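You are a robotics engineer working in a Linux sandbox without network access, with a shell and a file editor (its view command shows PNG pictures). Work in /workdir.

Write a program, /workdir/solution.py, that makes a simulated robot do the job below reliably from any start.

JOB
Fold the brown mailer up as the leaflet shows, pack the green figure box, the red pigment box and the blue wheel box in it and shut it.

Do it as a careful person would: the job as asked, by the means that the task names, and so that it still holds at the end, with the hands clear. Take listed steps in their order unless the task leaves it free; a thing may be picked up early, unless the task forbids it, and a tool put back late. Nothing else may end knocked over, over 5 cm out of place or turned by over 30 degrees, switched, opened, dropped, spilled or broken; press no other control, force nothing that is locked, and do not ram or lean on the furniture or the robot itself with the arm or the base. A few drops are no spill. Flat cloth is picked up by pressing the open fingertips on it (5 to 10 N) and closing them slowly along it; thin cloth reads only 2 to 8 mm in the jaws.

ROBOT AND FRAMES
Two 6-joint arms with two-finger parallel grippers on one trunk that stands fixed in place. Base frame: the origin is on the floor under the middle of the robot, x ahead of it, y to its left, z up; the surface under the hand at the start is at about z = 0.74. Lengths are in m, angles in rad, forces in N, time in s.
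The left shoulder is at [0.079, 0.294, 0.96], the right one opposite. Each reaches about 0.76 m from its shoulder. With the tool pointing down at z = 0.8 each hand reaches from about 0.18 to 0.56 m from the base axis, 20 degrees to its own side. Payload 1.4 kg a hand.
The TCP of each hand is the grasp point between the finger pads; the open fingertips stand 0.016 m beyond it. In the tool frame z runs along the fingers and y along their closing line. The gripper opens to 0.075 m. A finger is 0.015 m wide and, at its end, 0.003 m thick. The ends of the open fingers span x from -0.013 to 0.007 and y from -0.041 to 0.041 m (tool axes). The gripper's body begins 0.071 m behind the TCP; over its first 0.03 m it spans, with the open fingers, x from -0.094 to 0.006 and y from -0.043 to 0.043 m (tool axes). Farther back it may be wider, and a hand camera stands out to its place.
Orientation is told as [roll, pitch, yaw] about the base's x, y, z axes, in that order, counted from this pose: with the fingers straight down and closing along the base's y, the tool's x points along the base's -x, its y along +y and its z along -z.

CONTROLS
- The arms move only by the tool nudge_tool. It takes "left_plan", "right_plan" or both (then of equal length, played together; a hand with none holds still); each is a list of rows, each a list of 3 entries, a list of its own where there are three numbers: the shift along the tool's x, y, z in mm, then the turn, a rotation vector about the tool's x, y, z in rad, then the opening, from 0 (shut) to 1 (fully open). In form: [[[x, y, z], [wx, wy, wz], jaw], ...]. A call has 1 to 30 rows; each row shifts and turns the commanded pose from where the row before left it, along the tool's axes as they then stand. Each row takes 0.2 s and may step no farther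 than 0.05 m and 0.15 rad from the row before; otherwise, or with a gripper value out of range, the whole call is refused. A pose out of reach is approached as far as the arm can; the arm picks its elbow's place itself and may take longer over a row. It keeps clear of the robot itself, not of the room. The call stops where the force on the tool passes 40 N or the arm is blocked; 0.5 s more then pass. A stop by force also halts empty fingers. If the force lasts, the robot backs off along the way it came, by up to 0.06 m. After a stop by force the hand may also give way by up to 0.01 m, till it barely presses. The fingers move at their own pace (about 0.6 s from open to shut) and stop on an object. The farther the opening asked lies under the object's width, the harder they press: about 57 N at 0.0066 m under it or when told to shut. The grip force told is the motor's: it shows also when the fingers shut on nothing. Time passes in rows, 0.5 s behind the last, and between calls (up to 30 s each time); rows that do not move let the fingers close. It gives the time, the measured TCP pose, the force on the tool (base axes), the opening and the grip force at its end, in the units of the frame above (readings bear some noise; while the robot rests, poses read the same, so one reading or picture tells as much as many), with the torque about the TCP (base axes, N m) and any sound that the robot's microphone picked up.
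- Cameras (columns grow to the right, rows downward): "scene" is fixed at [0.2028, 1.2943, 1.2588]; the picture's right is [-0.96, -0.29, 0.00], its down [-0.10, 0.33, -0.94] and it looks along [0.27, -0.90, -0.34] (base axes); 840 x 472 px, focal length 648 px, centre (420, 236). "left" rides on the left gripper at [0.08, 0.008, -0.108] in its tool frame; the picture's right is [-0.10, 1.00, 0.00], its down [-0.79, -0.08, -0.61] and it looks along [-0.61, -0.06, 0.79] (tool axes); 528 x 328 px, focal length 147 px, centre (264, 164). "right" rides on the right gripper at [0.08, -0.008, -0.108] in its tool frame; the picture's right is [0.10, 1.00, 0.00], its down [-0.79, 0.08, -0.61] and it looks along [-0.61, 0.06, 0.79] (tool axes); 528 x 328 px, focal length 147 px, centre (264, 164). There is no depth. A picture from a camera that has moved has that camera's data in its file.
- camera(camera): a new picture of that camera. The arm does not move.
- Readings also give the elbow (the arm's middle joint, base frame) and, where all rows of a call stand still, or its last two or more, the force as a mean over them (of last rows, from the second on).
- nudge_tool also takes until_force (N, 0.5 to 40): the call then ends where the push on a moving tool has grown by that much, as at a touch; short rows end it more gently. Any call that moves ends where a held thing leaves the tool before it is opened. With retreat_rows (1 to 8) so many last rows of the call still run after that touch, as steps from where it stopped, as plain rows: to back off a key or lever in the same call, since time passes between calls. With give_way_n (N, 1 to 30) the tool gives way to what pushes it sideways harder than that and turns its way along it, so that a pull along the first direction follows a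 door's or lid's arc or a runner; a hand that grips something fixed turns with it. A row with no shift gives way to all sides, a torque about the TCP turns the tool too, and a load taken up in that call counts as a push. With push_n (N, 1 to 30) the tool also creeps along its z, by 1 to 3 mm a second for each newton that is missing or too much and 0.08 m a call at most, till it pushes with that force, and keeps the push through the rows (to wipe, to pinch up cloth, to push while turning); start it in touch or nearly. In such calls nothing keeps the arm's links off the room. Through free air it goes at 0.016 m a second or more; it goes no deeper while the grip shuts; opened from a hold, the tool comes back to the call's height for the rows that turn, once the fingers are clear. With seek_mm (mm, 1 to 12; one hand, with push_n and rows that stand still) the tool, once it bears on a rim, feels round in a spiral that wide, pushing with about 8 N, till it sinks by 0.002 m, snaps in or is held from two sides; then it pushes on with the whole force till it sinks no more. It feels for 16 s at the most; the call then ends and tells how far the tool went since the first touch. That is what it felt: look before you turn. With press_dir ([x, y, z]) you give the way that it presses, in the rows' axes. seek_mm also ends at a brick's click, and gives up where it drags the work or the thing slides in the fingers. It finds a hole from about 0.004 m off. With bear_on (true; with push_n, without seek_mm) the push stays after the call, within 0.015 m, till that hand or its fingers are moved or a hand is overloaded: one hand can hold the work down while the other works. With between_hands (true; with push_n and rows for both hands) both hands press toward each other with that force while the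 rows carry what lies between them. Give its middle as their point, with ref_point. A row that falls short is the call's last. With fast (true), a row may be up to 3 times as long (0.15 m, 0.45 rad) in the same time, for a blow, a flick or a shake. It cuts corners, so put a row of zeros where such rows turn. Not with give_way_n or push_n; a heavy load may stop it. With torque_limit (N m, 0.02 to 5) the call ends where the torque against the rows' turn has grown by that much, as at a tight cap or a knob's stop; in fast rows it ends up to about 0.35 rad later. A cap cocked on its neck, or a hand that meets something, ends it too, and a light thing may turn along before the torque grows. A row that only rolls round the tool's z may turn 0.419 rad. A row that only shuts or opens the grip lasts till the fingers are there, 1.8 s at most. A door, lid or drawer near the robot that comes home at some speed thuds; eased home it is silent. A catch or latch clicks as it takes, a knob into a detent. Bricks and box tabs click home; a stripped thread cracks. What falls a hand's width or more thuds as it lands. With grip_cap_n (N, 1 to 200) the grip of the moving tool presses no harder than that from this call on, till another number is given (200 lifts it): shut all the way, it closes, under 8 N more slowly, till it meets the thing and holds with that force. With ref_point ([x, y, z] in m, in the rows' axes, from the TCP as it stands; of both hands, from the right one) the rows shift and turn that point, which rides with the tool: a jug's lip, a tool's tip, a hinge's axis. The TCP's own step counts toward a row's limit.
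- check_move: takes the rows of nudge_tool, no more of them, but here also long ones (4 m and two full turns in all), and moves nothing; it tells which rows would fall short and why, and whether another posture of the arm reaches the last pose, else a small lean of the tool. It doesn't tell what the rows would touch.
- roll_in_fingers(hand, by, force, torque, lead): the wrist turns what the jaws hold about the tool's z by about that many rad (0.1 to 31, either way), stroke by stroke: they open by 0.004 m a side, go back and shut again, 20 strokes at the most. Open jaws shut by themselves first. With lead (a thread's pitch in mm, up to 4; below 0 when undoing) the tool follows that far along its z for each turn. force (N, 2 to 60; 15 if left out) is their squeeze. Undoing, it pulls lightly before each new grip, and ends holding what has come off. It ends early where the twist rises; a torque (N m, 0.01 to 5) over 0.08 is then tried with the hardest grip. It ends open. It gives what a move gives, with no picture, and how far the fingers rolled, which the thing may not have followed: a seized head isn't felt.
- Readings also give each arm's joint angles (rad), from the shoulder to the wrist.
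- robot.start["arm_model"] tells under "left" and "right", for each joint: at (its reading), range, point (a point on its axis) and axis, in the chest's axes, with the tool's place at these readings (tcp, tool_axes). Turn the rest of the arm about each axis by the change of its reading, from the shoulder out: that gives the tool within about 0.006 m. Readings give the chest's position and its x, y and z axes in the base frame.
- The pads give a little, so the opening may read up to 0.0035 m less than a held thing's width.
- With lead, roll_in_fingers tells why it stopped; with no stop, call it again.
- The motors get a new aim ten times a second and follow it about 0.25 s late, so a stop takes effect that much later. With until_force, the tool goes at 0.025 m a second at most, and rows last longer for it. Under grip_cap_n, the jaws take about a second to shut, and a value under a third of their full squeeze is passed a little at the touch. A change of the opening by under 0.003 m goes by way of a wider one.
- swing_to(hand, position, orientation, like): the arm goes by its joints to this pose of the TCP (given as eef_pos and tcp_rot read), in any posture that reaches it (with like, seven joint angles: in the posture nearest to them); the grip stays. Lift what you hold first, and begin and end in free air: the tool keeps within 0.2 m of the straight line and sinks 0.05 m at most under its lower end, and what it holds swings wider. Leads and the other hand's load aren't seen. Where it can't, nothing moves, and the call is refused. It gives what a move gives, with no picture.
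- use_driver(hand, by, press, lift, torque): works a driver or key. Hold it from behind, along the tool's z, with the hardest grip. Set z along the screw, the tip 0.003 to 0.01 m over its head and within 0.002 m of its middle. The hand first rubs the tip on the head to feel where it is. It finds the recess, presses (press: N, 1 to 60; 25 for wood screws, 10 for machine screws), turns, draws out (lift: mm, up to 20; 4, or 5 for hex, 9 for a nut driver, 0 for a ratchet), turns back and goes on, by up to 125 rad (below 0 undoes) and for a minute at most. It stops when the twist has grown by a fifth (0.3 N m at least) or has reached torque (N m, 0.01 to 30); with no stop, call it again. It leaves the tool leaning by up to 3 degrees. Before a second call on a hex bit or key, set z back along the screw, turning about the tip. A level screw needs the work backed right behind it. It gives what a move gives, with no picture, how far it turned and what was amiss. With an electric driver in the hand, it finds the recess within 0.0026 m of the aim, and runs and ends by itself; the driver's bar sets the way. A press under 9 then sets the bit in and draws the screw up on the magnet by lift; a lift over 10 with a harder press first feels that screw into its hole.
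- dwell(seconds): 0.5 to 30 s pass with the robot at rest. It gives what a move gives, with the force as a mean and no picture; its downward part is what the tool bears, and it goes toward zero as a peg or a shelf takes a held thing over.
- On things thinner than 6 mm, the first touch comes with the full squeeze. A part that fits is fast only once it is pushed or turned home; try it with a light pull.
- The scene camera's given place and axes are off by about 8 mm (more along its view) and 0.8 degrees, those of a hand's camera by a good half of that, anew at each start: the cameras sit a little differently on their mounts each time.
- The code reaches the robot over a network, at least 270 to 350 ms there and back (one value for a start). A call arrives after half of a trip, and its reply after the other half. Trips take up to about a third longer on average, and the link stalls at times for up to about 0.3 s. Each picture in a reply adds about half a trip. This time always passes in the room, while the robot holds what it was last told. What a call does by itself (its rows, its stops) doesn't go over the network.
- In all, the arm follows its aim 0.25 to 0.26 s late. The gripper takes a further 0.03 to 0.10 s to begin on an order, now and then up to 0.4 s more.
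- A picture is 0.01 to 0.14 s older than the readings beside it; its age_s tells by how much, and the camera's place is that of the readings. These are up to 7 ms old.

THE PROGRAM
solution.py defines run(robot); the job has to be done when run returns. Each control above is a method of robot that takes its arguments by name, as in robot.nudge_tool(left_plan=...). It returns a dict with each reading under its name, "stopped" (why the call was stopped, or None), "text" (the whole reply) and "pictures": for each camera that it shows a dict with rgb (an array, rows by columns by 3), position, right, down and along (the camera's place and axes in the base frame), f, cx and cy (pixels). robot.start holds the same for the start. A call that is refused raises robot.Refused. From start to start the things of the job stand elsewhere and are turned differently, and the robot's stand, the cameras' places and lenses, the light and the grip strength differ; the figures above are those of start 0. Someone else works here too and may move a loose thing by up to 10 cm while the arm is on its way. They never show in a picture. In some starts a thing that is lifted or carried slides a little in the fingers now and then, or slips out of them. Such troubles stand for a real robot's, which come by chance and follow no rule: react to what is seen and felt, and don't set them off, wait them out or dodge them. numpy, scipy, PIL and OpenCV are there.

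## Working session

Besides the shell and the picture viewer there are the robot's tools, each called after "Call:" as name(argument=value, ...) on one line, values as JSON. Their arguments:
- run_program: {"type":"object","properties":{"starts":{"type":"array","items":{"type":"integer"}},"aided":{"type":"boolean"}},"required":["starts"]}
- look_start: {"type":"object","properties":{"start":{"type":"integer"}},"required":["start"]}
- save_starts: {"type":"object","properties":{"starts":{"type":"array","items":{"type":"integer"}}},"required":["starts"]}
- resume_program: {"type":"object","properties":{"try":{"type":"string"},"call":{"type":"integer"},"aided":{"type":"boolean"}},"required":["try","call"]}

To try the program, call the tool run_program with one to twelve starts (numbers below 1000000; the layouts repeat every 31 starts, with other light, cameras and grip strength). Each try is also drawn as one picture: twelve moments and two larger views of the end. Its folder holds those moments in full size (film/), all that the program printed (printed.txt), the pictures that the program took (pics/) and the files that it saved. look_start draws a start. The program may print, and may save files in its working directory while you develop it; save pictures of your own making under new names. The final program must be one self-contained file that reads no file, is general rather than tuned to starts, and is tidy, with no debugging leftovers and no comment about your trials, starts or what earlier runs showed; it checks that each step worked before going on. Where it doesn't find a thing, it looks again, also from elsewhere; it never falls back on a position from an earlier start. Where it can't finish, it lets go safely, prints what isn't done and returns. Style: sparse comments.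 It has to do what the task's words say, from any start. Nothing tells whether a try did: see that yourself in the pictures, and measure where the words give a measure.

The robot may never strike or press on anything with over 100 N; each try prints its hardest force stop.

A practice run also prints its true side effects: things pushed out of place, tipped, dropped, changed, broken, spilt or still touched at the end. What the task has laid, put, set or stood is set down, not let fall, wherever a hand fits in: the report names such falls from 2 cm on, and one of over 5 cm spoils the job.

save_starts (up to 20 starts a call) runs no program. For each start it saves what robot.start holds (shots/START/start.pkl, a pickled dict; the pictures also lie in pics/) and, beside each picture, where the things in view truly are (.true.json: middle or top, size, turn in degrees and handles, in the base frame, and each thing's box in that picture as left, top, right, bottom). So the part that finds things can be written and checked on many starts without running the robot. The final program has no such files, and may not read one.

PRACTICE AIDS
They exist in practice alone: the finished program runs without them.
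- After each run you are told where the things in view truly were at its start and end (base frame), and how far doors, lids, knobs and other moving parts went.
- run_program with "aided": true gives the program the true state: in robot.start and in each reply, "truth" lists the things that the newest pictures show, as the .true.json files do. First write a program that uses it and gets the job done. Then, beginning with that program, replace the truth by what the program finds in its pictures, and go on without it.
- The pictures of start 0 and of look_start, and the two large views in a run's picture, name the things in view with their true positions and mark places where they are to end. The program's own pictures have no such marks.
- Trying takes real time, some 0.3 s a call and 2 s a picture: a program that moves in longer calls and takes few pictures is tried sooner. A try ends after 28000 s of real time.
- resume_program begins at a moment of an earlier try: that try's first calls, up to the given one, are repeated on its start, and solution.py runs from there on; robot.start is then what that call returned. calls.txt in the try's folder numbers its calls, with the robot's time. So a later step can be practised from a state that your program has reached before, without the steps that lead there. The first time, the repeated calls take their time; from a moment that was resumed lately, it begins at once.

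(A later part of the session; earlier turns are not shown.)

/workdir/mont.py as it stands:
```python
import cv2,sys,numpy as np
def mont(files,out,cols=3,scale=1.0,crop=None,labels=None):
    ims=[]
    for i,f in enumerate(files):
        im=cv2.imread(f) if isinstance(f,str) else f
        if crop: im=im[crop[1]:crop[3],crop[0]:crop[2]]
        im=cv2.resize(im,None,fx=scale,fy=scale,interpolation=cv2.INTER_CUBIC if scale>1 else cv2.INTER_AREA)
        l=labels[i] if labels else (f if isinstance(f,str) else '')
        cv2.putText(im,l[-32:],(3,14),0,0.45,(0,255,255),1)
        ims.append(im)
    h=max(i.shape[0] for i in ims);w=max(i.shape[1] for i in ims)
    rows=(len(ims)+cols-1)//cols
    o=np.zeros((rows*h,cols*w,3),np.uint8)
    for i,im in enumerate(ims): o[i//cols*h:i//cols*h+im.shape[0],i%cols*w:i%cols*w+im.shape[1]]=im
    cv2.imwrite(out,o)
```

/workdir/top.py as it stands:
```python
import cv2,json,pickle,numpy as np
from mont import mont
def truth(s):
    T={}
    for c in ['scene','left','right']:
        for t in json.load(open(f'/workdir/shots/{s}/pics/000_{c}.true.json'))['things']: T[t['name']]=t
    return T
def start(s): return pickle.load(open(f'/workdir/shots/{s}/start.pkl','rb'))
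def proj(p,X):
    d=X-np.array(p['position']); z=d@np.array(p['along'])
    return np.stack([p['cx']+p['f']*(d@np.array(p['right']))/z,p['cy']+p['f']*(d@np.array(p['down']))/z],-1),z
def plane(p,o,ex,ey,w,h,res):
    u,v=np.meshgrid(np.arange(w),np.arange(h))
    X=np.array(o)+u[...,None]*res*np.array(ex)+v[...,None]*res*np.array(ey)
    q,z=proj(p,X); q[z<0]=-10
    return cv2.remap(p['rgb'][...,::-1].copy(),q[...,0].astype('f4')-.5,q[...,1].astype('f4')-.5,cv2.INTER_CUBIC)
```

View /workdir/v/a.png

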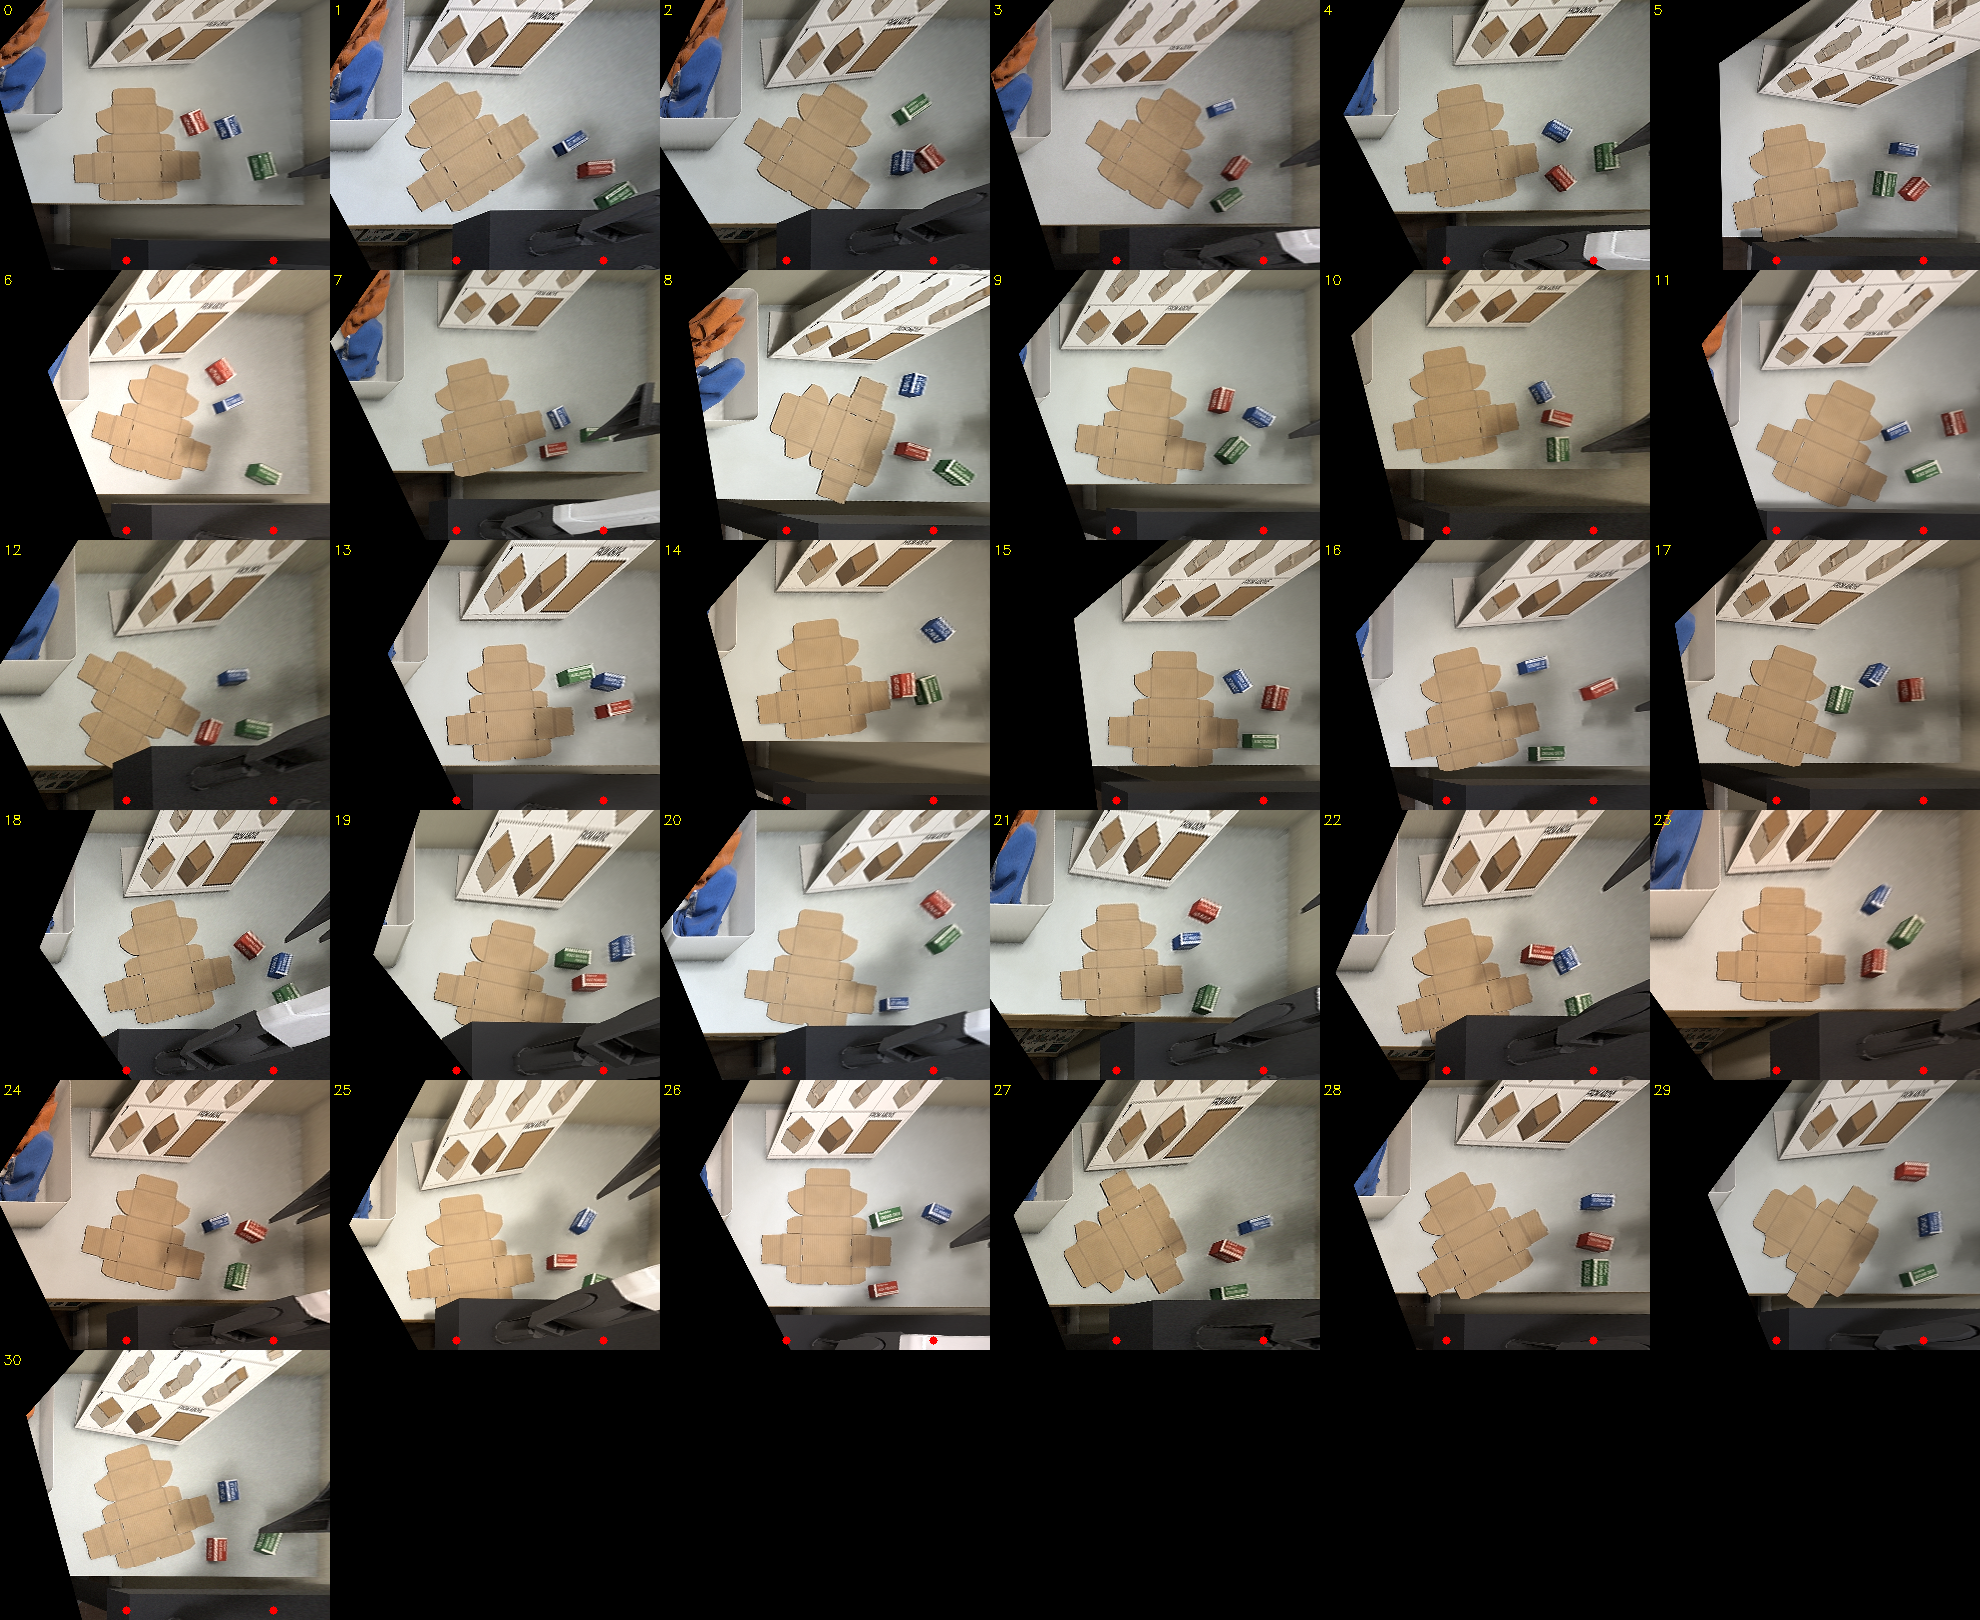

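View /workdir/v/b.png

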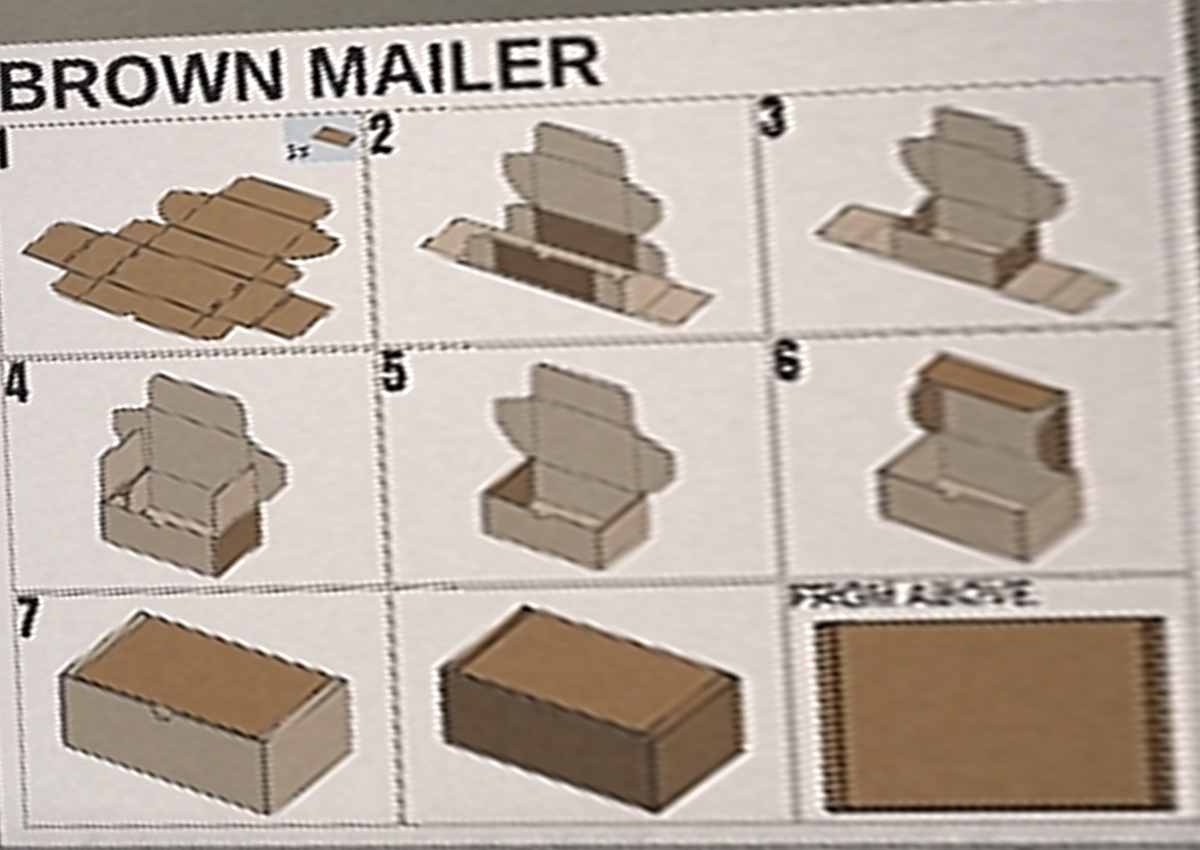

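```bash
cd /workdir; which gcc g++ cc; python3 -c "
import pkgutil;print([m.name for m in pkgutil.iter_modules() if 'site-packages' in str(m.module_finder)])"; python3 - <<'E'
import sys; sys.path.insert(0,'/workdir')
from top import *
res=0.0005
ims=[]
for s in [5,4,11,18,26,9,15,16,13,28,30,14,10,6,17,7,29,27]:
    p=start(s)['pictures']['scene'];T=truth(s);m=T['brown mailer'];a=np.radians(m['yaw'])
    ex=np.array([np.cos(a),np.sin(a),0]);ey=np.array([-np.sin(a),np.cos(a),0])
    c=np.array(m['centre']);c[2]=.743
    ims.append(plane(p,c-.3*ex+.37*ey,ex,-ey,1200,1100,res))
def f(im):
    im=im.astype('f4'); return cv2.GaussianBlur(np.clip(((im[...,2]-im[...,0])/(im.sum(2)+30)-.04)*15,0,1),(0,0),4)
ref=f(ims[4]); acc=[];Ws=[]
mask=np.zeros(ref.shape,np.uint8)
n,l=cv2.connectedComponents((ref>.5).astype('u1'));mask=cv2.dilate((l==l[740,600]).astype('u1'),np.ones((61,61)))
ref*=mask
for im in ims:
    W=np.eye(3,dtype='f4')
    try:
        cc,W=cv2.findTransformECC(cv2.GaussianBlur(ref,(0,0),15),cv2.GaussianBlur(f(im),(0,0),15),W,cv2.MOTION_HOMOGRAPHY,(3,60,1e-5),None,1)
        cc,W=cv2.findTransformECC(ref,f(im),W,cv2.MOTION_HOMOGRAPHY,(3,60,1e-5),None,1)
    except Exception as e: continue
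    print(round(cc,3),end=' ');acc.append(im);Ws.append(W)
g=np.array([[[x,y] for x in (100,600,1100) for y in (100,550,1000)]],'f4')
gm=np.mean([cv2.perspectiveTransform(g,W) for W in Ws],0)
Hm,_=cv2.findHomography(gm[0],g[0])
out=np.median([cv2.warpPerspective(im,W@Hm,(1200,1100),flags=cv2.WARP_INVERSE_MAP|cv2.INTER_CUBIC) for im,W in zip(acc,Ws)],0).astype('u1')
cv2.imwrite('v/blank.png',out)
for x in range(0,1200,100): cv2.line(out,(x,0),(x,15),(0,0,255)); cv2.putText(out,str((x-600)//2),(x,28),0,.4,(0,0,255))
for y in range(40,1100,100): cv2.line(out,(0,y),(15,y),(0,0,255)); cv2.putText(out,str((740-y)//2),(16,y),0,.4,(0,0,255))
cv2.imwrite('v/a.png',out)
acc={}
for s in range(31):
    T=truth(s);m=T['brown mailer']
    d=np.array(T['brown mailer right wall top']['pivot'])-T['brown mailer left wall top']['pivot'] if 'brown mailer left wall top' in T and 'brown mailer right wall top' in T else None
    if d is None: continue
    a=np.arctan2(d[1],d[0]);R=np.array([[np.cos(a),np.sin(a),0],[-np.sin(a),np.cos(a),0],[0,0,1]])
    for n,t in T.items():
        if 'mailer' in n:
            for k in ('centre','pivot','handles','top'):
                if k in t: acc.setdefault((n,k),[]).append(R@(np.array(t[k]).reshape(-1)[:3]-m['centre']))
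print()
for k in sorted(acc): print(k,(np.mean(acc[k],0)*1000).round(1))
mont(['shots/6/pics/000_scene.png'],'v/b.png',1,4,(470,0,720,220))
E
```

```text
['OpenGL', 'PIL', 'absl', 'etils', 'fsspec', 'glfw', 'importlib_resources', 'mujoco', 'numpy', 'scipy', 'typing_extensions', 'zipp']
0.973 0.946 0.987 0.984 0.97 0.961 0.87 0.941 0.969 0.943 0.902 0.929 0.962 0.958 0.897 0.883 0.96 0.93 
('brown mailer', 'centre') [0. 0. 0.]
('brown mailer back wall', 'centre') [-0.1 98.1  0. ]
('brown mailer back wall', 'pivot') [-0.1 61.4  0. ]
('brown mailer front wall', 'centre') [ -0.  -97.9   0. ]
('brown mailer front wall', 'pivot') [  0.1 -61.6   0. ]
('brown mailer inside', 'top') [-0.  4.  2.]
('brown mailer left back ear', 'centre') [-127.6   96.5    0. ]
('brown mailer left back ear', 'handles') [-149.5   92.7    0. ]
('brown mailer left back ear', 'pivot') [-99.9  98.6   0. ]
('brown mailer left front ear', 'centre') [-127.6  -96.8    0. ]
('brown mailer left front ear', 'handles') [-149.4  -92.9    0. ]
('brown mailer left front ear', 'pivot') [-99.9 -98.8   0. ]
('brown mailer left inner wall', 'centre') [-219.1   -0.     0. ]
('brown mailer left inner wall', 'handles') [-247.4   -0.4    0. ]
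('brown mailer left inner wall', 'pivot') [-182.9   -0.2    0. ]
('brown mailer left outer wall', 'centre') [-140.1   -0.2    0. ]
('brown mailer left outer wall', 'pivot') [-103.4   -0.2    0. ]
('brown mailer left wall top', 'centre') [-180.    -0.2    0. ]
('brown mailer left wall top', 'pivot') [-1.764e+02 -1.000e-01  0.000e+00]
('brown mailer lid', 'centre') [  0.4 194.    0. ]
('brown mailer lid', 'pivot') [  0.4 134.1   0. ]
('brown mailer right back ear', 'centre') [127.5  96.7   0. ]
('brown mailer right back ear', 'handles') [149.3  92.7   0. ]
('brown mailer right back ear', 'pivot') [99.8 98.6  0. ]
('brown mailer right front ear', 'centre') [127.7 -96.8   0. ]
('brown mailer right front ear', 'handles') [149.4 -92.8   0. ]
('brown mailer right front ear', 'pivot') [ 99.7 -98.8   0. ]
('brown mailer right inner wall', 'centre') [2.192e+02 1.000e-01 0.000e+00]
('brown mailer right inner wall', 'handles') [ 2.474e+02 -1.000e-01  0.000e+00]
('brown mailer right inner wall', 'pivot') [183.1   0.    0. ]
('brown mailer right outer wall', 'centre') [140.   0.   0.]
('brown mailer right outer wall', 'pivot') [ 1.031e+02 -1.000e-01  0.000e+00]
('brown mailer right wall top', 'centre') [179.8   0.    0. ]
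('brown mailer right wall top', 'pivot') [ 1.762e+02 -1.000e-01  0.000e+00]which: no gcc in (/usr/local/sbin:/usr/local/bin:/usr/sbin:/usr/bin:/sbin:/bin)
which: no g++ in (/usr/local/sbin:/usr/local/bin:/usr/sbin:/usr/bin:/sbin:/bin)
which: no cc in (/usr/local/sbin:/usr/local/bin:/usr/sbin:/usr/bin:/sbin:/bin)
```

View /workdir/v/a.png

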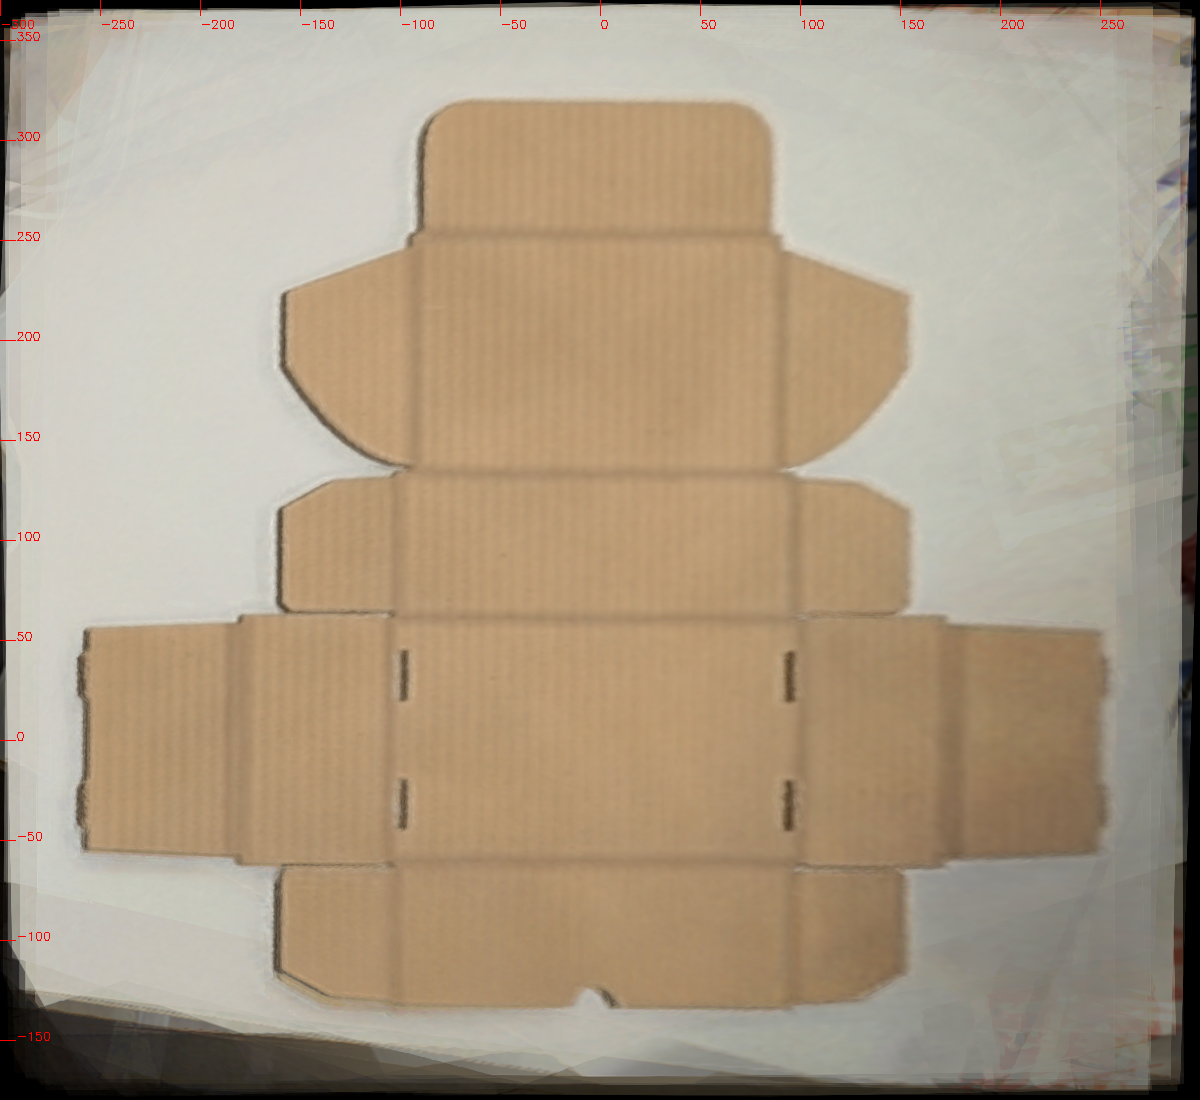

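View /workdir/v/b.png

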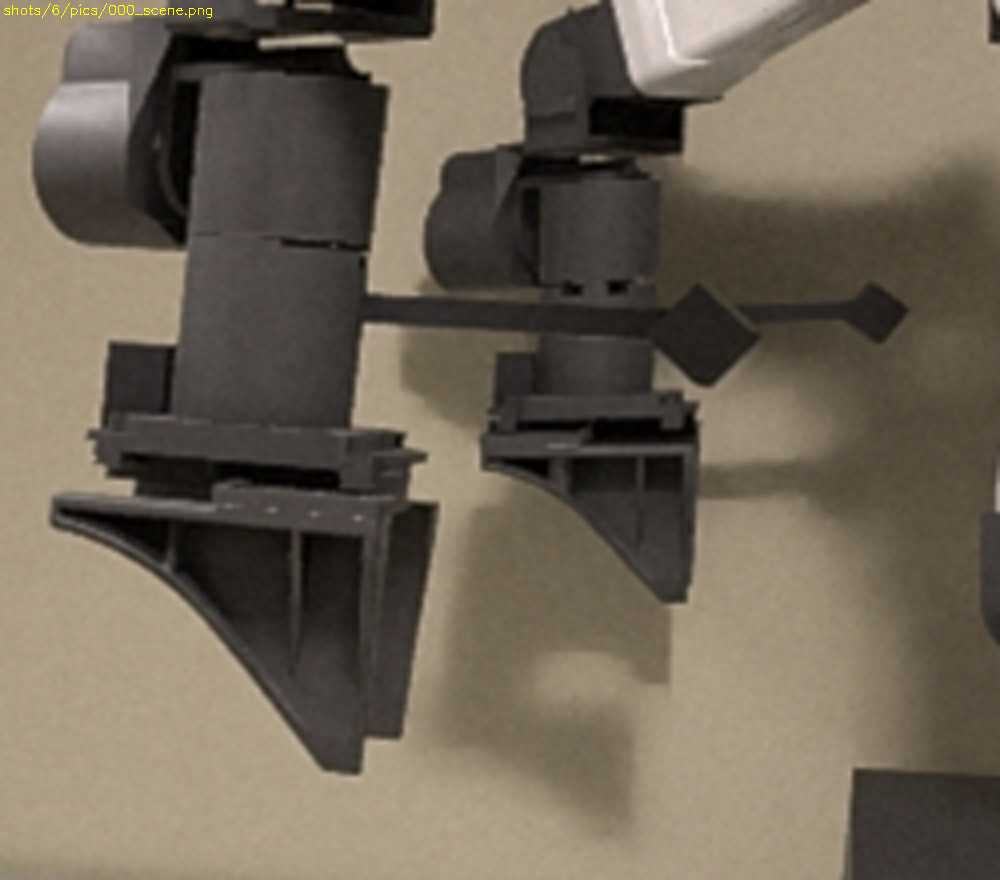

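```bash
cd /workdir; cat > solution.py <<'E'
import numpy as np, time, os
def show(tag,r):
    print(tag,r['t'],r['left_eef_pos'],r['left_tcp_rot'],r['left_wrist_force'],r['left_finger_gap'],r['stopped'],list(r['pictures']),len(r.get('truth',[]) or []),round(time.time()-T0,1))
def run(robot):
    global T0
    T0=time.time()
    print([a for a in dir(robot) if not a.startswith('_')])
    print(type(robot.start['truth']))
    z=[0,0,0]
    r=robot.nudge_tool(left_plan=[[[0,0,20],z,0]]*3); show('down',r); print(r['text'])
    for i in range(3):
        r=robot.nudge_tool(left_plan=[[z,z,0]]); show('still',r)
    for i in range(6):
        r=robot.nudge_tool(left_plan=[[[0,0,1],z,0]]); show('d1',r)
    for i in range(8):
        r=robot.nudge_tool(left_plan=[[[0,0,-2],z,0]]); show('u2',r)
    for i in range(6):
        r=robot.nudge_tool(left_plan=[[[0,2,0],z,0]]); show('y2',r)
    for i in range(6):
        r=robot.nudge_tool(left_plan=[[[0,-2,0],z,0]]); show('y-2',r)
    r=robot.nudge_tool(left_plan=[[[-20,0,25],z,0]]*5); show('go',r)
    r=robot.nudge_tool(left_plan=[[[0,0,3],z,0]]*20,until_force=8); show('touch',r); print(r['text'])
    r=robot.nudge_tool(left_plan=[[z,z,0]]); show('still',r)
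    r=robot.camera(camera='scene'); show('cam',r); print(r['text']); print(r['truth'])
    r=robot.camera(camera='left'); show('cam',r)
    for i in range(8):
        r=robot.nudge_tool(left_plan=[[[0,0,2],z,0]]); show('d2',r)
    for i in range(14):
        r=robot.nudge_tool(left_plan=[[[0,0,-2],z,0]]); show('u2',r)
    r=robot.check_move(left_plan=[[[-300,0,0],z,0]]); print(r)
    r=robot.nudge_tool(left_plan=[[[0,0,-25],z,0]]*5); show('go',r)
E
```

```text
(no output)
```

Call:
run_program(starts=[0], aided=true)

```text
start 0: the program crashed; ended at 39 s after 34 calls; force stops 0; side effects: none; picture: runs/003_start0/film.png
truly, at the start (base frame, m): brown mailer middle [0.447, 0.229, 0.741], turned -88.0 degrees; green figure box middle [0.452, -0.269, 0.748], turned 14.0 degrees; brown mailer inside top [0.451, 0.229, 0.743], turned -88.0 degrees; red pigment box middle [0.625, 0.008, 0.748], turned -155.0 degrees; blue wheel box middle [0.608, -0.127, 0.748], turned -157.0 degrees; brown mailer front wall middle [0.349, 0.226, 0.741], turned to 0.0 degrees (shut 90.0, open 0.0); brown mailer right front ear middle [0.355, 0.098, 0.741], turned to -0.0 degrees (shut 90.0, open 0.0); brown mailer left front ear middle [0.346, 0.353, 0.741], turned to -0.0 degrees (shut 90.0, open 0.0); brown mailer right outer wall middle [0.452, 0.089, 0.741], turned to 0.0 degrees (shut 90.0, open 0.0); brown mailer right wall top middle [0.454, 0.049, 0.741], turned to 0.0 degrees (shut 90.0, open 0.0); brown mailer left outer wall middle [0.442, 0.369, 0.741], turned to 0.0 degrees (shut 90.0, open 0.0); brown mailer back wall middle [0.545, 0.233, 0.741], turned to -0.0 degrees (shut 90.0, open 0.0); brown mailer right inner wall middle [0.455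, 0.01, 0.741], turned to 0.0 degrees (shut 90.0, open 0.0); brown mailer left wall top middle [0.441, 0.409, 0.741], turned to 0.0 degrees (shut 90.0, open 0.0); brown mailer right back ear middle [0.548, 0.105, 0.741], turned to 0.0 degrees (shut 90.0, open 0.0); brown mailer left back ear middle [0.539, 0.36, 0.741], turned to 0.0 degrees (shut 90.0, open 0.0)
truly, at the end (base frame, m): brown mailer middle [0.447, 0.229, 0.741], turned -88.0 degrees; green figure box middle [0.452, -0.269, 0.748], turned 14.0 degrees; brown mailer inside top [0.451, 0.229, 0.743], turned -88.0 degrees; red pigment box middle [0.625, 0.008, 0.748], turned -155.0 degrees; blue wheel box middle [0.608, -0.127, 0.748], turned -157.0 degrees; brown mailer front wall middle [0.349, 0.226, 0.742], turned to 0.0 degrees (shut 90.0, open 0.0); brown mailer right outer wall middle [0.452, 0.089, 0.742], turned to 0.0 degrees (shut 90.0, open 0.0); brown mailer back wall middle [0.545, 0.233, 0.741], turned to 0.0 degrees (shut 90.0, open 0.0); brown mailer right front ear middle [0.355, 0.098, 0.742], turned to 0.0 degrees (shut 90.0, open 0.0); brown mailer right back ear middle [0.548, 0.105, 0.742], turned to 0.0 degrees (shut 90.0, open 0.0); brown mailer right wall top middle [0.454, 0.049, 0.742], turned to -0.0 degrees (shut 90.0, open 0.0); brown mailer left outer wall middle [0.442, 0.369, 0.742], turned to 0.0 degrees (shut 90.0, open 0.0); brown mailer left front ear middle [0.346, 0.353, 0.742], turned to 0.0 degrees (shut 90.0, open 0.0); brown mailer left back ear middle [0.539, 0.36, 0.742], turned to 0.0 degrees (shut 90.0, open 0.0); brown mailer right inner wall middle [0.455, 0.01, 0.742], turned to -0.0 degrees (shut 90.0, open 0.0); brown mailer left wall top middle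 [0.441, 0.409, 0.742], turned to -0.0 degrees (shut 90.0, open 0.0)
truly, parts that move: brown mailer front wall turns from 90 (shut) to 0 (open) degrees: 0 at the start, 0 to 0 on the way, 0 at the end; brown mailer right front ear turns from 90 (shut) to 0 (open) degrees: -0 at the start, -0 to -0 on the way, 0 at the end; brown mailer left front ear turns from 90 (shut) to 0 (open) degrees: -0 at the start, -0 to -0 on the way, 0 at the end; brown mailer right outer wall turns from 90 (shut) to 0 (open) degrees: 0 at the start, 0 to 0 on the way, 0 at the end; brown mailer right wall top turns from 90 (shut) to 0 (open) degrees: 0 at the start, 0 to 0 on the way, -0 at the end; brown mailer left outer wall turns from 90 (shut) to 0 (open) degrees: 0 at the start, 0 to 0 on the way, 0 at the end; brown mailer back wall turns from 90 (shut) to 0 (open) degrees: -0 at the start, -0 to -0 on the way, 0 at the end; brown mailer right inner wall turns from 90 (shut) to 0 (open) degrees: 0 at the start, 0 to 0 on the way, -0 at the end
3351, 0.2135, 0.9016] [0.001, 0.014, 0.0] [-0.2, -0.4, -0.3] 0.0 None [] 16 14.1
y-2 28.6 [0.3347, 0.2125, 0.9015] [0.001, 0.014, 0.0] [0.7, 0.5, 0.3] 0.0 None [] 16 14.5
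y-2 29.6 [0.3341, 0.2104, 0.9017] [0.001, 0.014, 0.0] [0.3, 0.2, -0.9] 0.0 None [] 16 15.0
y-2 30.6 [0.3338, 0.2089, 0.9018] [0.001, 0.014, -0.002] [0.2, 0.4, 0.4] 0.0 None [] 16 15.5
y-2 31.7 [0.3334, 0.2063, 0.9018] [0.002, 0.012, -0.002] [0.4, 0.0, -0.6] 0.0 None [] 16 15.9
go 33.6 [0.4307, 0.2038, 0.7815] [0.002, 0.012, 0.005] [-0.5, 0.0, 0.9] 0.0 None [] 16 17.0
touch 37.0 [0.4325, 0.2031, 0.7611] [0.002, 0.012, 0.003] [-0.2, 0.1, 0.2] 0.0 stopped in row 13 (left hand): the force on the tool changed by as much as was asked; the commanded pose now lies on the row's line, as far along as the tool got [] 16 19.1
t: 37.0
left_eef_pos: [0.4325, 0.2031, 0.7611]
left_tcp_rot: [0.002, 0.012, 0.003]
left_wrist_force: [-0.2, 0.1, 0.2]
left_moment: [0.02, 0.0, 0.0]
left_finger_gap: 0.0
left_finger_force: 44.1
left_joint angles: [0.229, 0.845, 0.0, 1.529, 0.78, 1.569, 0.23]
left_elbow: [0.272, 0.2511, 1.1348]
right_eef_pos: [0.3086, -0.125, 1.0043]
right_tcp_rot: [0.004, 0.003, 0.002]
right_wrist_force: [-0.4, -0.9, -0.6]
right_moment: [0.0, -0.01, 0.03]
right_finger_gap: 0.0749
right_finger_force: 0.1
right_joint angles: [0.538, 0.271, 0.0, 1.421, 1.45, 1.566, 0.534]
right_elbow: [0.1379, -0.2539, 1.214]
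left joints allow a turn about the tool's z of: [2.269, -1.745]
chest position: [0.0001, 0.0001, 0.9601]
chest axes: [[1.0, 0.0, 0.0], [0.0, 1.0, 0.0], [0.0, 0.0, 1.0]]
stopped in row 13 (left hand): the force on the tool changed by as much as was asked; the commanded pose now lies on the row's line, as far along as the tool got
still 38.0 [0.4337, 0.2033, 0.7609] [0.0, 0.009, 0.003] [0.1, -0.8, 0.8] 0.0 None [] 16 19.8
Traceback (most recent call last):
  File "solution.py", line 24, in run
    r=robot.camera(camera='scene'); show('cam',r); print(r['text']); print(r['truth'])
                                    ~~~~^^^^^^^^^
  File "solution.py", line 3, in show
    print(tag,r['t'],r['left_eef_pos'],r['left_tcp_rot'],r['left_wrist_force'],r['left_finger_gap'],r['stopped'],list(r['pictures']),len(r.get('truth',[]) or []),round(time.time()-T0,1))
              ~^^^^^
KeyError: 't'
```

```bash
cd /workdir; ls runs/003_start0 runs/003_start0/*/; head -60 runs/003_start0/printed.txt | grep -v '^right\|^left_\|^chest'; head -c 600 runs/003_start0/calls.txt
```

```text
runs/003_start0:
calls.txt
film
film.png
pics
printed.txt
solution.py

runs/003_start0/film/:
00_0s.png
01_5s.png
02_11s.png
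03_11s.png
04_16s.png
05_21s.png
06_26s.png
07_32s.png
08_37s.png
09_37s.png
10_38s.png
11_39s.png

runs/003_start0/pics/:
000_left.json
000_left.png
000_right.json
000_right.png
000_scene.json
000_scene.png
041_scene.json
041_scene.png
['Refused', 'start']
<class 'list'>
down 1.3 [0.3361, 0.2042, 0.8976] [-0.004, 0.0, 0.002] [1.2, -0.3, 0.3] 0.0 None [] 16 0.6
t: 1.3
left joints allow a turn about the tool's z of: [2.443, -1.745]
still 2.3 [0.336, 0.2043, 0.8975] [-0.002, 0.0, 0.002] [0.2, 0.0, 0.0] 0.0 None [] 16 1.0
still 3.3 [0.336, 0.2043, 0.8974] [-0.002, 0.0, 0.002] [0.0, 0.6, 0.4] 0.0 None [] 16 1.4
still 4.3 [0.336, 0.2044, 0.8974] [-0.002, 0.0, 0.002] [-0.3, 0.5, 0.1] 0.0 None [] 16 1.9
d1 5.4 [0.3357, 0.2044, 0.8962] [-0.004, 0.0, 0.002] [-0.3, -0.6, -0.3] 0.0 None [] 16 2.3
d1 6.5 [0.3359, 0.2042, 0.895] [-0.004, 0.0, 0.002] [0.0, 0.1, 0.2] 0.0 None [] 16 3.1
d1 7.5 [0.3358, 0.2047, 0.8944] [-0.002, 0.002, 0.002] [0.2, 0.2, 0.0] 0.0 None [] 16 3.5
d1 8.6 [0.3363, 0.2037, 0.8932] [-0.004, -0.002, 0.0] [-0.8, -0.5, 0.6] 0.0 None [] 16 4.0
d1 9.7 [0.3368, 0.204, 0.8922] [-0.002, 0.0, 0.002] [0.2, 0.4, -0.1] 0.0 None [] 16 4.4
d1 10.8 [0.3368, 0.204, 0.891] [-0.004, 0.0, 0.002] [-0.2, 0.3, 1.3] 0.0 None [] 16 4.9
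u2 11.8 [0.3368, 0.2042, 0.891] [-0.002, 0.0, 0.002] [-0.3, 0.1, -0.8] 0.0 None [] 16 5.6
u2 12.9 [0.3357, 0.2037, 0.8914] [-0.002, 0.004, 0.0] [-0.8, 0.8, -0.5] 0.0 None [] 16 6.1
u2 14.0 [0.3337, 0.2042, 0.8919] [0.0, 0.012, 0.0] [-0.3, -0.2, -0.8] 0.0 None [] 16 6.6
u2 15.0 [0.3329, 0.2052, 0.8925] [0.002, 0.016, 0.002] [-0.6, 0.2, 0.0] 0.0 None [] 16 7.0
u2 16.1 [0.3334, 0.2051, 0.8932] [0.002, 0.016, 0.002] [-0.3, 0.5, 0.2] 0.0 None [] 16 7.5
u2 17.1 [0.333, 0.2057, 0.8952] [0.003, 0.019, 0.004] [0.0, -1.0, 0.0] 0.0 None [] 16 8.2
u2 18.1 [0.3333, 0.2052, 0.8966] [0.003, 0.021, 0.002] [-0.2, -0.1, 0.3] 0.0 None [] 16 8.7
u2 19.2 [0.3328, 0.2051, 0.8979] [0.003, 0.021, 0.002] [0.5, -0.6, -0.8] 0.0 None [] 16 9.2
y2 20.2 [0.3332, 0.2059, 0.8985] [0.003, 0.019, 0.004] [-0.6, -0.2, -0.9] 0.0 None [] 16 10.4
y2 21.3 [0.3338, 0.2075, 0.8986] [0.003, 0.019, 0.004] [-0.1, -0.5, 0.2] 0.0 None [] 16 10.8
y2 22.4 [0.3339, 0.2087, 0.8992] [0.003, 0.019, 0.004] [-0.1, -0.2, 0.3] 0.0 None [] 16 11.5
y2 23.4 [0.3346, 0.2109, 0.8996] [0.004, 0.018, 0.003] [0.5, 0.2, -0.6] 0.0 None [] 16 12.0
y2 24.4 [0.3354, 0.213, 0.9001] [0.002, 0.016, 0.003] [0.8, -0.2, -0.3] 0.0 None [] 16 12.5
y2 25.4 [0.3361, 0.2145, 0.9012] [0.002, 0.011, 0.003] [-0.1, -0.4, 0.1] 0.0 None [] 16 13.0
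y-2 26.5 [0.336, 0.2142, 0.9011] [0.002, 0.011, 0.003] [0.9, -0.9, -0.2] 0.0 None [] 16 13.4
y-2 27.6 [0.3351, 0.2135, 0.9016] [0.001, 0.014, 0.0] [-0.2, -0.4, -0.3] 0.0 None [] 16 14.1
y-2 28.6 [0.3347, 0.2125, 0.9015] [0.001, 0.014, 0.0] [0.7, 0.5, 0.3] 0.0 None [] 16 14.5
y-2 29.6 [0.3341, 0.2104, 0.9017] [0.001, 0.014, 0.0] [0.3, 0.2, -0.9] 0.0 None [] 16 15.0
y-2 30.6 [0.3338, 0.2089, 0.9018] [0.001, 0.014, -0.002] [0.2, 0.4, 0.4] 0.0 None [] 16 15.5
y-2 31.7 [0.3334, 0.2063, 0.9018] [0.002, 0.012, -0.002] [0.4, 0.0, -0.6] 0.0 None [] 16 15.9
go 33.6 [0.4307, 0.2038, 0.7815] [0.002, 0.012, 0.005] [-0.5, 0.0, 0.9] 0.0 None [] 16 17.0
touch 37.0 [0.4325, 0.2031, 0.7611] [0.002, 0.012, 0.003] [-0.2, 0.1, 0.2] 0.0 stopped in row 13 (left hand): the force on the tool changed by as much as was asked; the commanded pose now lies on the row's line, as far along as the tool got [] 16 19.1
t: 37.0
1 1.3 s nudge_tool
2 2.3 s nudge_tool
3 3.3 s nudge_tool
4 4.3 s nudge_tool
5 5.4 s nudge_tool
6 6.5 s nudge_tool
7 7.5 s nudge_tool
8 8.6 s nudge_tool
9 9.7 s nudge_tool
10 10.8 s nudge_tool
11 11.8 s nudge_tool
12 12.9 s nudge_tool
13 14.0 s nudge_tool
14 15.0 s nudge_tool
15 16.1 s nudge_tool
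16 17.1 s nudge_tool
17 18.1 s nudge_tool
18 19.2 s nudge_tool
19 20.2 s nudge_tool
20 21.3 s nudge_tool
21 22.4 s nudge_tool
22 23.4 s nudge_tool
23 24.4 s nudge_tool
24 25.4 s nudge_tool
25 26.5 s nudge_tool
26 27.6 s nudge_tool
27 28.6 s nudge_tool
28 29.6 s nudge_tool
29 30.6 s nudge_tool
30 31.7 s
```

```bash
cd /workdir; mkdir -p src exp; python3 - <<'E'
import sys; sys.path.insert(0,'/workdir')
from top import *
np.set_printoptions(precision=4,suppress=True)
for s in (0,5,13):
  d=start(s);print(d['chest position'],d['chest axes'])
  for h in ('left','right'):
    m=d['arm_model'][h];P=np.array(m['point']);A=np.array(m['axis']);q=m['at']
    rad=np.cross(A[1],[0,0,1]); f=lambda v:np.array([v@rad,v@A[1],v[2]])
    ua=f(P[3]-P[1]);fa=f(P[4]-P[3])
    R=np.array(m['tool_axes']).T
    w=P[5]+A[5]*((P[6]-P[5])@A[5])
    l=f(w-P[4])
    print(h,P[0],f(P[1]-P[0]),'ua',np.hypot(ua[0],ua[2]).round(4),(np.arctan2(ua[0],ua[2])-q[1]).round(4),'fa',np.hypot(fa[0],fa[2]).round(4),(np.arctan2(fa[0],fa[2])-q[1]-q[3]).round(4),'l',np.linalg.norm(l).round(4),((np.arctan2(l[0],l[2])-q[1]-q[3]-q[4])%(2*np.pi)).round(4),'tcp',R.T@(m['tcp']-w),np.arctan2(rad[1],rad[0]).round(3),q[0],q[6],d[h+'_tcp_rot'],d[h+'_eef_pos'], d['pictures'][h]['f'],d['pictures']['scene']['f'])
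E
```

```text
[0.0001, 0.0001, 0.9601] [[1.0, 0.0, 0.0], [0.0, 1.0, 0.0], [0.0, 0.0, 1.0]]
left [ 0.06    0.3    -0.0409] [0.02   0.     0.0409] ua 0.264 -0.0003 fa 0.2522 -0.2403 l 0.0741 6.2821 tcp [ 0.044  -0.      0.1662] -0.29 0.2899 0.28955 [0.0, 0.011, 0.0] [0.3355, 0.2043, 0.9532] 147.1 648.4
right [ 0.06   -0.3    -0.0409] [0.02   0.0001 0.0409] ua 0.264 -0.0002 fa 0.2522 -0.2402 l 0.0741 6.2824 tcp [0.0441 0.     0.1663] 0.537 0.53704 0.53459 [0.004, 0.003, 0.002] [0.3086, -0.125, 1.0043] 147.1 648.4
[-0.0, 0.0001, 0.96] [[1.0, 0.0, 0.0], [0.0, 1.0, 0.0], [0.0, 0.0, 1.0]]
left [ 0.06    0.3    -0.0409] [ 0.02   -0.      0.0409] ua 0.264 -0.0 fa 0.2523 -0.2403 l 0.074 0.0005 tcp [0.044  0.     0.1663] -0.505 0.50527 0.50056 [0.005, -0.004, -0.005] [0.302, 0.1431, 0.9956] 147.1 573.4
right [ 0.06   -0.3    -0.0409] [0.02   0.0001 0.0409] ua 0.264 0.0 fa 0.2523 -0.2403 l 0.0741 0.0002 tcp [ 0.044  -0.      0.1663] 0.491 0.49148 0.49096 [0.005, 0.002, 0.0] [0.2991, -0.1474, 1.0022] 147.1 573.4
[0.0001, 0.0001, 0.9601] [[1.0, 0.0, 0.0], [0.0, 1.0, 0.0], [0.0, 0.0, 1.0]]
left [ 0.06    0.3    -0.0409] [ 0.02   -0.      0.0409] ua 0.264 -0.0002 fa 0.2523 -0.24 l 0.074 6.2825 tcp [0.044  0.     0.1664] -0.788 0.78802 0.78522 [0.0, -0.01, -0.003] [0.2702, 0.0462, 0.9534] 147.1 573.4
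right [ 0.06   -0.3    -0.0409] [ 0.02   -0.      0.0409] ua 0.264 -0.0 fa 0.2522 -0.2403 l 0.074 6.283 tcp [0.044  0.     0.1663] 0.02 0.0199 0.0199 [0.003, -0.002, 0.0] [0.3216, -0.2933, 0.953] 147.1 573.4
```

```bash
cd /workdir; cat > src/kin.py <<'E'
import numpy as np
import cv2
from scipy.spatial.transform import Rotation as Rot

HANDS = ("left", "right")
SIDE = {"left": 1.0, "right": -1.0}
DOWN = np.diag([-1.0, 1.0, -1.0])
TCP_OFFSET = np.array([0.044, 0.0, 0.1663])
JOINT_RANGE = np.array([[-2.583, 3.019], [-1.536, 2.059], [0.035, 3.054],
                        [-1.536, 1.536], [0.035, 3.107], [-2.059, 2.059]])


def vec(*a):
    return np.array(a, float)


def unit(v):
    return np.asarray(v, float) / np.linalg.norm(v)


def rot(axis, degrees):
    c, s = np.cos(np.radians(degrees)), np.sin(np.radians(degrees))
    if axis == "x":
        return np.array([[1, 0, 0], [0, c, -s], [0, s, c]])
    if axis == "y":
        return np.array([[c, 0, s], [0, 1, 0], [-s, 0, c]])
    return np.array([[c, -s, 0], [s, c, 0], [0, 0, 1]])


def inverse_kinematics(hand, p, R):
    """Joint angles for a TCP pose, and the smallest distance to a joint limit (below 0: out of reach)."""
    s = SIDE[hand]
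    w = p - R @ TCP_OFFSET - vec(0.06, 0.3 * s, 0.96)
    yaw = np.arctan2(w[1], w[0])
    M = rot("z", -np.degrees(yaw)) @ R
    a = np.arctan2(M[0, 2], M[2, 2]) % (2 * np.pi)
    b = -np.arcsin(np.clip(M[1, 2], -1, 1))
    c = np.arctan2(M[1, 0], M[1, 1])
    r, z = np.hypot(w[0], w[1]) - 0.02 - 0.074 * np.sin(a), w[2] - 0.074 * np.cos(a)
    upper, fore = 0.264, 0.2523
    cos_bend = (r * r + z * z - upper ** 2 - fore ** 2) / (2 * upper * fore)
    bend = np.arccos(np.clip(cos_bend, -1, 1))
    q2 = np.arctan2(r, z) - np.arctan2(fore * np.sin(bend), upper + fore * np.cos(bend))
    q3 = bend + 0.2403
    q = vec(-s * yaw, q2, q3, a - q2 - q3, np.pi / 2 - s * b, -s * c)
    margin = min((q - JOINT_RANGE[:, 0]).min(), (JOINT_RANGE[:, 1] - q).min(), (1 - cos_bend) * 2)
    return q, margin
E
cat > src/dev0.py <<'E'
import pickle, time
TIP=vec(0,0,0.016)
class Bot:
    def __init__(s,robot):
        s.robot=robot; s.r=robot.start; s.log=[]; s.n=0
        s.cmd={h:s.meas(h) for h in HANDS}
        s.jaw={h:min(1,s.r[h+'_finger_gap']/0.075) for h in HANDS}
        s.T={}; s.out=open('log.txt','w'); s.note('start',s.r)
    def say(s,*a): print(*a,file=s.out,flush=True)
    def meas(s,h): return np.array(s.r[h+'_eef_pos']),Rot.from_euler('xyz',s.r[h+'_tcp_rot']).as_matrix()@DOWN
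    def note(s,tag,r):
        s.seen=[]
        for t in r.get('truth') or []: s.T[t['name'].replace('brown mailer ','')]=t; s.seen.append(t['name'].replace('brown mailer ',''))
        s.log.append((tag,{k:v for k,v in r.items() if k!='text'},dict(s.cmd)))
    def angles(s):
        m=s.T.get('brown mailer')
        if not m: return ''
        return f"{m['centre']} {m['yaw']} t{m['tilt']} "+' '.join(''.join(w[0] for w in n.split())+f":{t['now']:.0f}" for n,t in sorted(s.T.items()) if abs(t.get('now',0))>=1 and n in s.seen)
    def show(s,tag,h):
        p,R=s.meas(h)
        s.say(tag,s.r['t'],h[0],((p+R@TIP)*1000).round(1),'err',((s.cmd[h][0]-p)*1000).round(1),'F',s.r[h+'_wrist_force'],s.r[h+'_finger_gap'],s.angles(),(s.r['stopped'] or '')[:70],s.r.get('sound',''))
    def cam(s,c):
        r=s.robot.camera(camera=c); s.note('cam',r); return r['pictures'][c]
    def save(s): pickle.dump(s.log,open('log.pkl','wb'))
    def swing(s,h,p,R):
        p=p-R@TIP
        s.r=s.robot.swing_to(hand=h,position=p.tolist(),orientation=Rot.from_matrix(R@DOWN).as_euler('xyz').tolist())
        s.cmd[h]=(p,R); s.note('swing',s.r)
    def go(s,step=0.03,turn=0.12,rows=1,opts={},**goals):
        """goals: hand -> list of (tip, R, jaw)"""
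        goals={h:(g if isinstance(g,list) else [g]) for h,g in goals.items()}
        cur={h:(s.cmd[h][0]+s.cmd[h][1]@TIP,s.cmd[h][1],s.jaw[h]) for h in goals}
        path={h:[] for h in goals}
        for i in range(max(len(g) for g in goals.values())):
            nxt={h:tuple(a if a is not None else b for a,b in zip(g[min(i,len(g)-1)],cur[h])) for h,g in goals.items()}
            w={h:Rot.from_matrix(cur[h][1].T@nxt[h][1]).as_rotvec() for h in goals}
            n=int(max([rows]+[np.ceil(max(np.linalg.norm(nxt[h][0]-cur[h][0])/step,np.linalg.norm(w[h])/turn)) for h in goals]))
            for h in goals:
                for k in range(1,n+1):
                    R=cur[h][1]@Rot.from_rotvec(w[h]*k/n).as_matrix()
                    path[h].append((cur[h][0]+(nxt[h][0]-cur[h][0])*k/n-R@TIP,R,nxt[h][2]))
            cur=nxt
        n=len(next(iter(path.values())))
        for i in range(0,n,30):
            plans={}
            for h in goals:
                p0,R0=s.cmd[h]; rws=[]
                for p,R,j in path[h][i:i+30]:
                    rws.append([(R0.T@(p-p0)*1000).tolist(),Rot.from_matrix(R0.T@R).as_rotvec().tolist(),float(j)]); p0,R0=p,R
                plans[h+'_plan']=rws; s.cmd[h]=(p0,R0); s.jaw[h]=j
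            s.r=s.robot.nudge_tool(**plans,**opts)
            if s.r['stopped']:
                s.say('STOP',s.r['stopped'])
                for h in goals: s.cmd[h]=s.meas(h)
                s.note('go',s.r); return False
            s.note('go',s.r)
        return True
def ori(z,x):
    z=unit(z);x=np.asarray(x,float);x=unit(x-z*(x@z));return np.column_stack([x,np.cross(z,x),z])
def run(robot):
    b=Bot(robot)
    try: main(b)
    finally: b.save()
E
cat > exp/e1.py <<'E'
def main(b):
    sc=b.r['pictures']['scene']; c=np.array(sc['position']); al=np.array(sc['along'])
    P=c+al*0.30; P[2]-=0.05; b.say(P,c,al)
    yaw=np.degrees(np.arctan2(al[1],al[0]))+90
    for dy,j in ((0,0),(-90,0),(-90,1),(0,1),(90,1),(90,0)):
        R=rot('z',yaw)@rot('x',np.degrees(np.arcsin(-al[2])))@rot('z',dy)@DOWN
        b.say(inverse_kinematics('left',P,R))
        b.go(left=(P,R,j),rows=4); b.show('p','left'); b.cam('scene')
        if dy==-90: b.cam('left')
E
cat src/kin.py src/dev0.py exp/e1.py > solution.py
```

```text
(no output)
```

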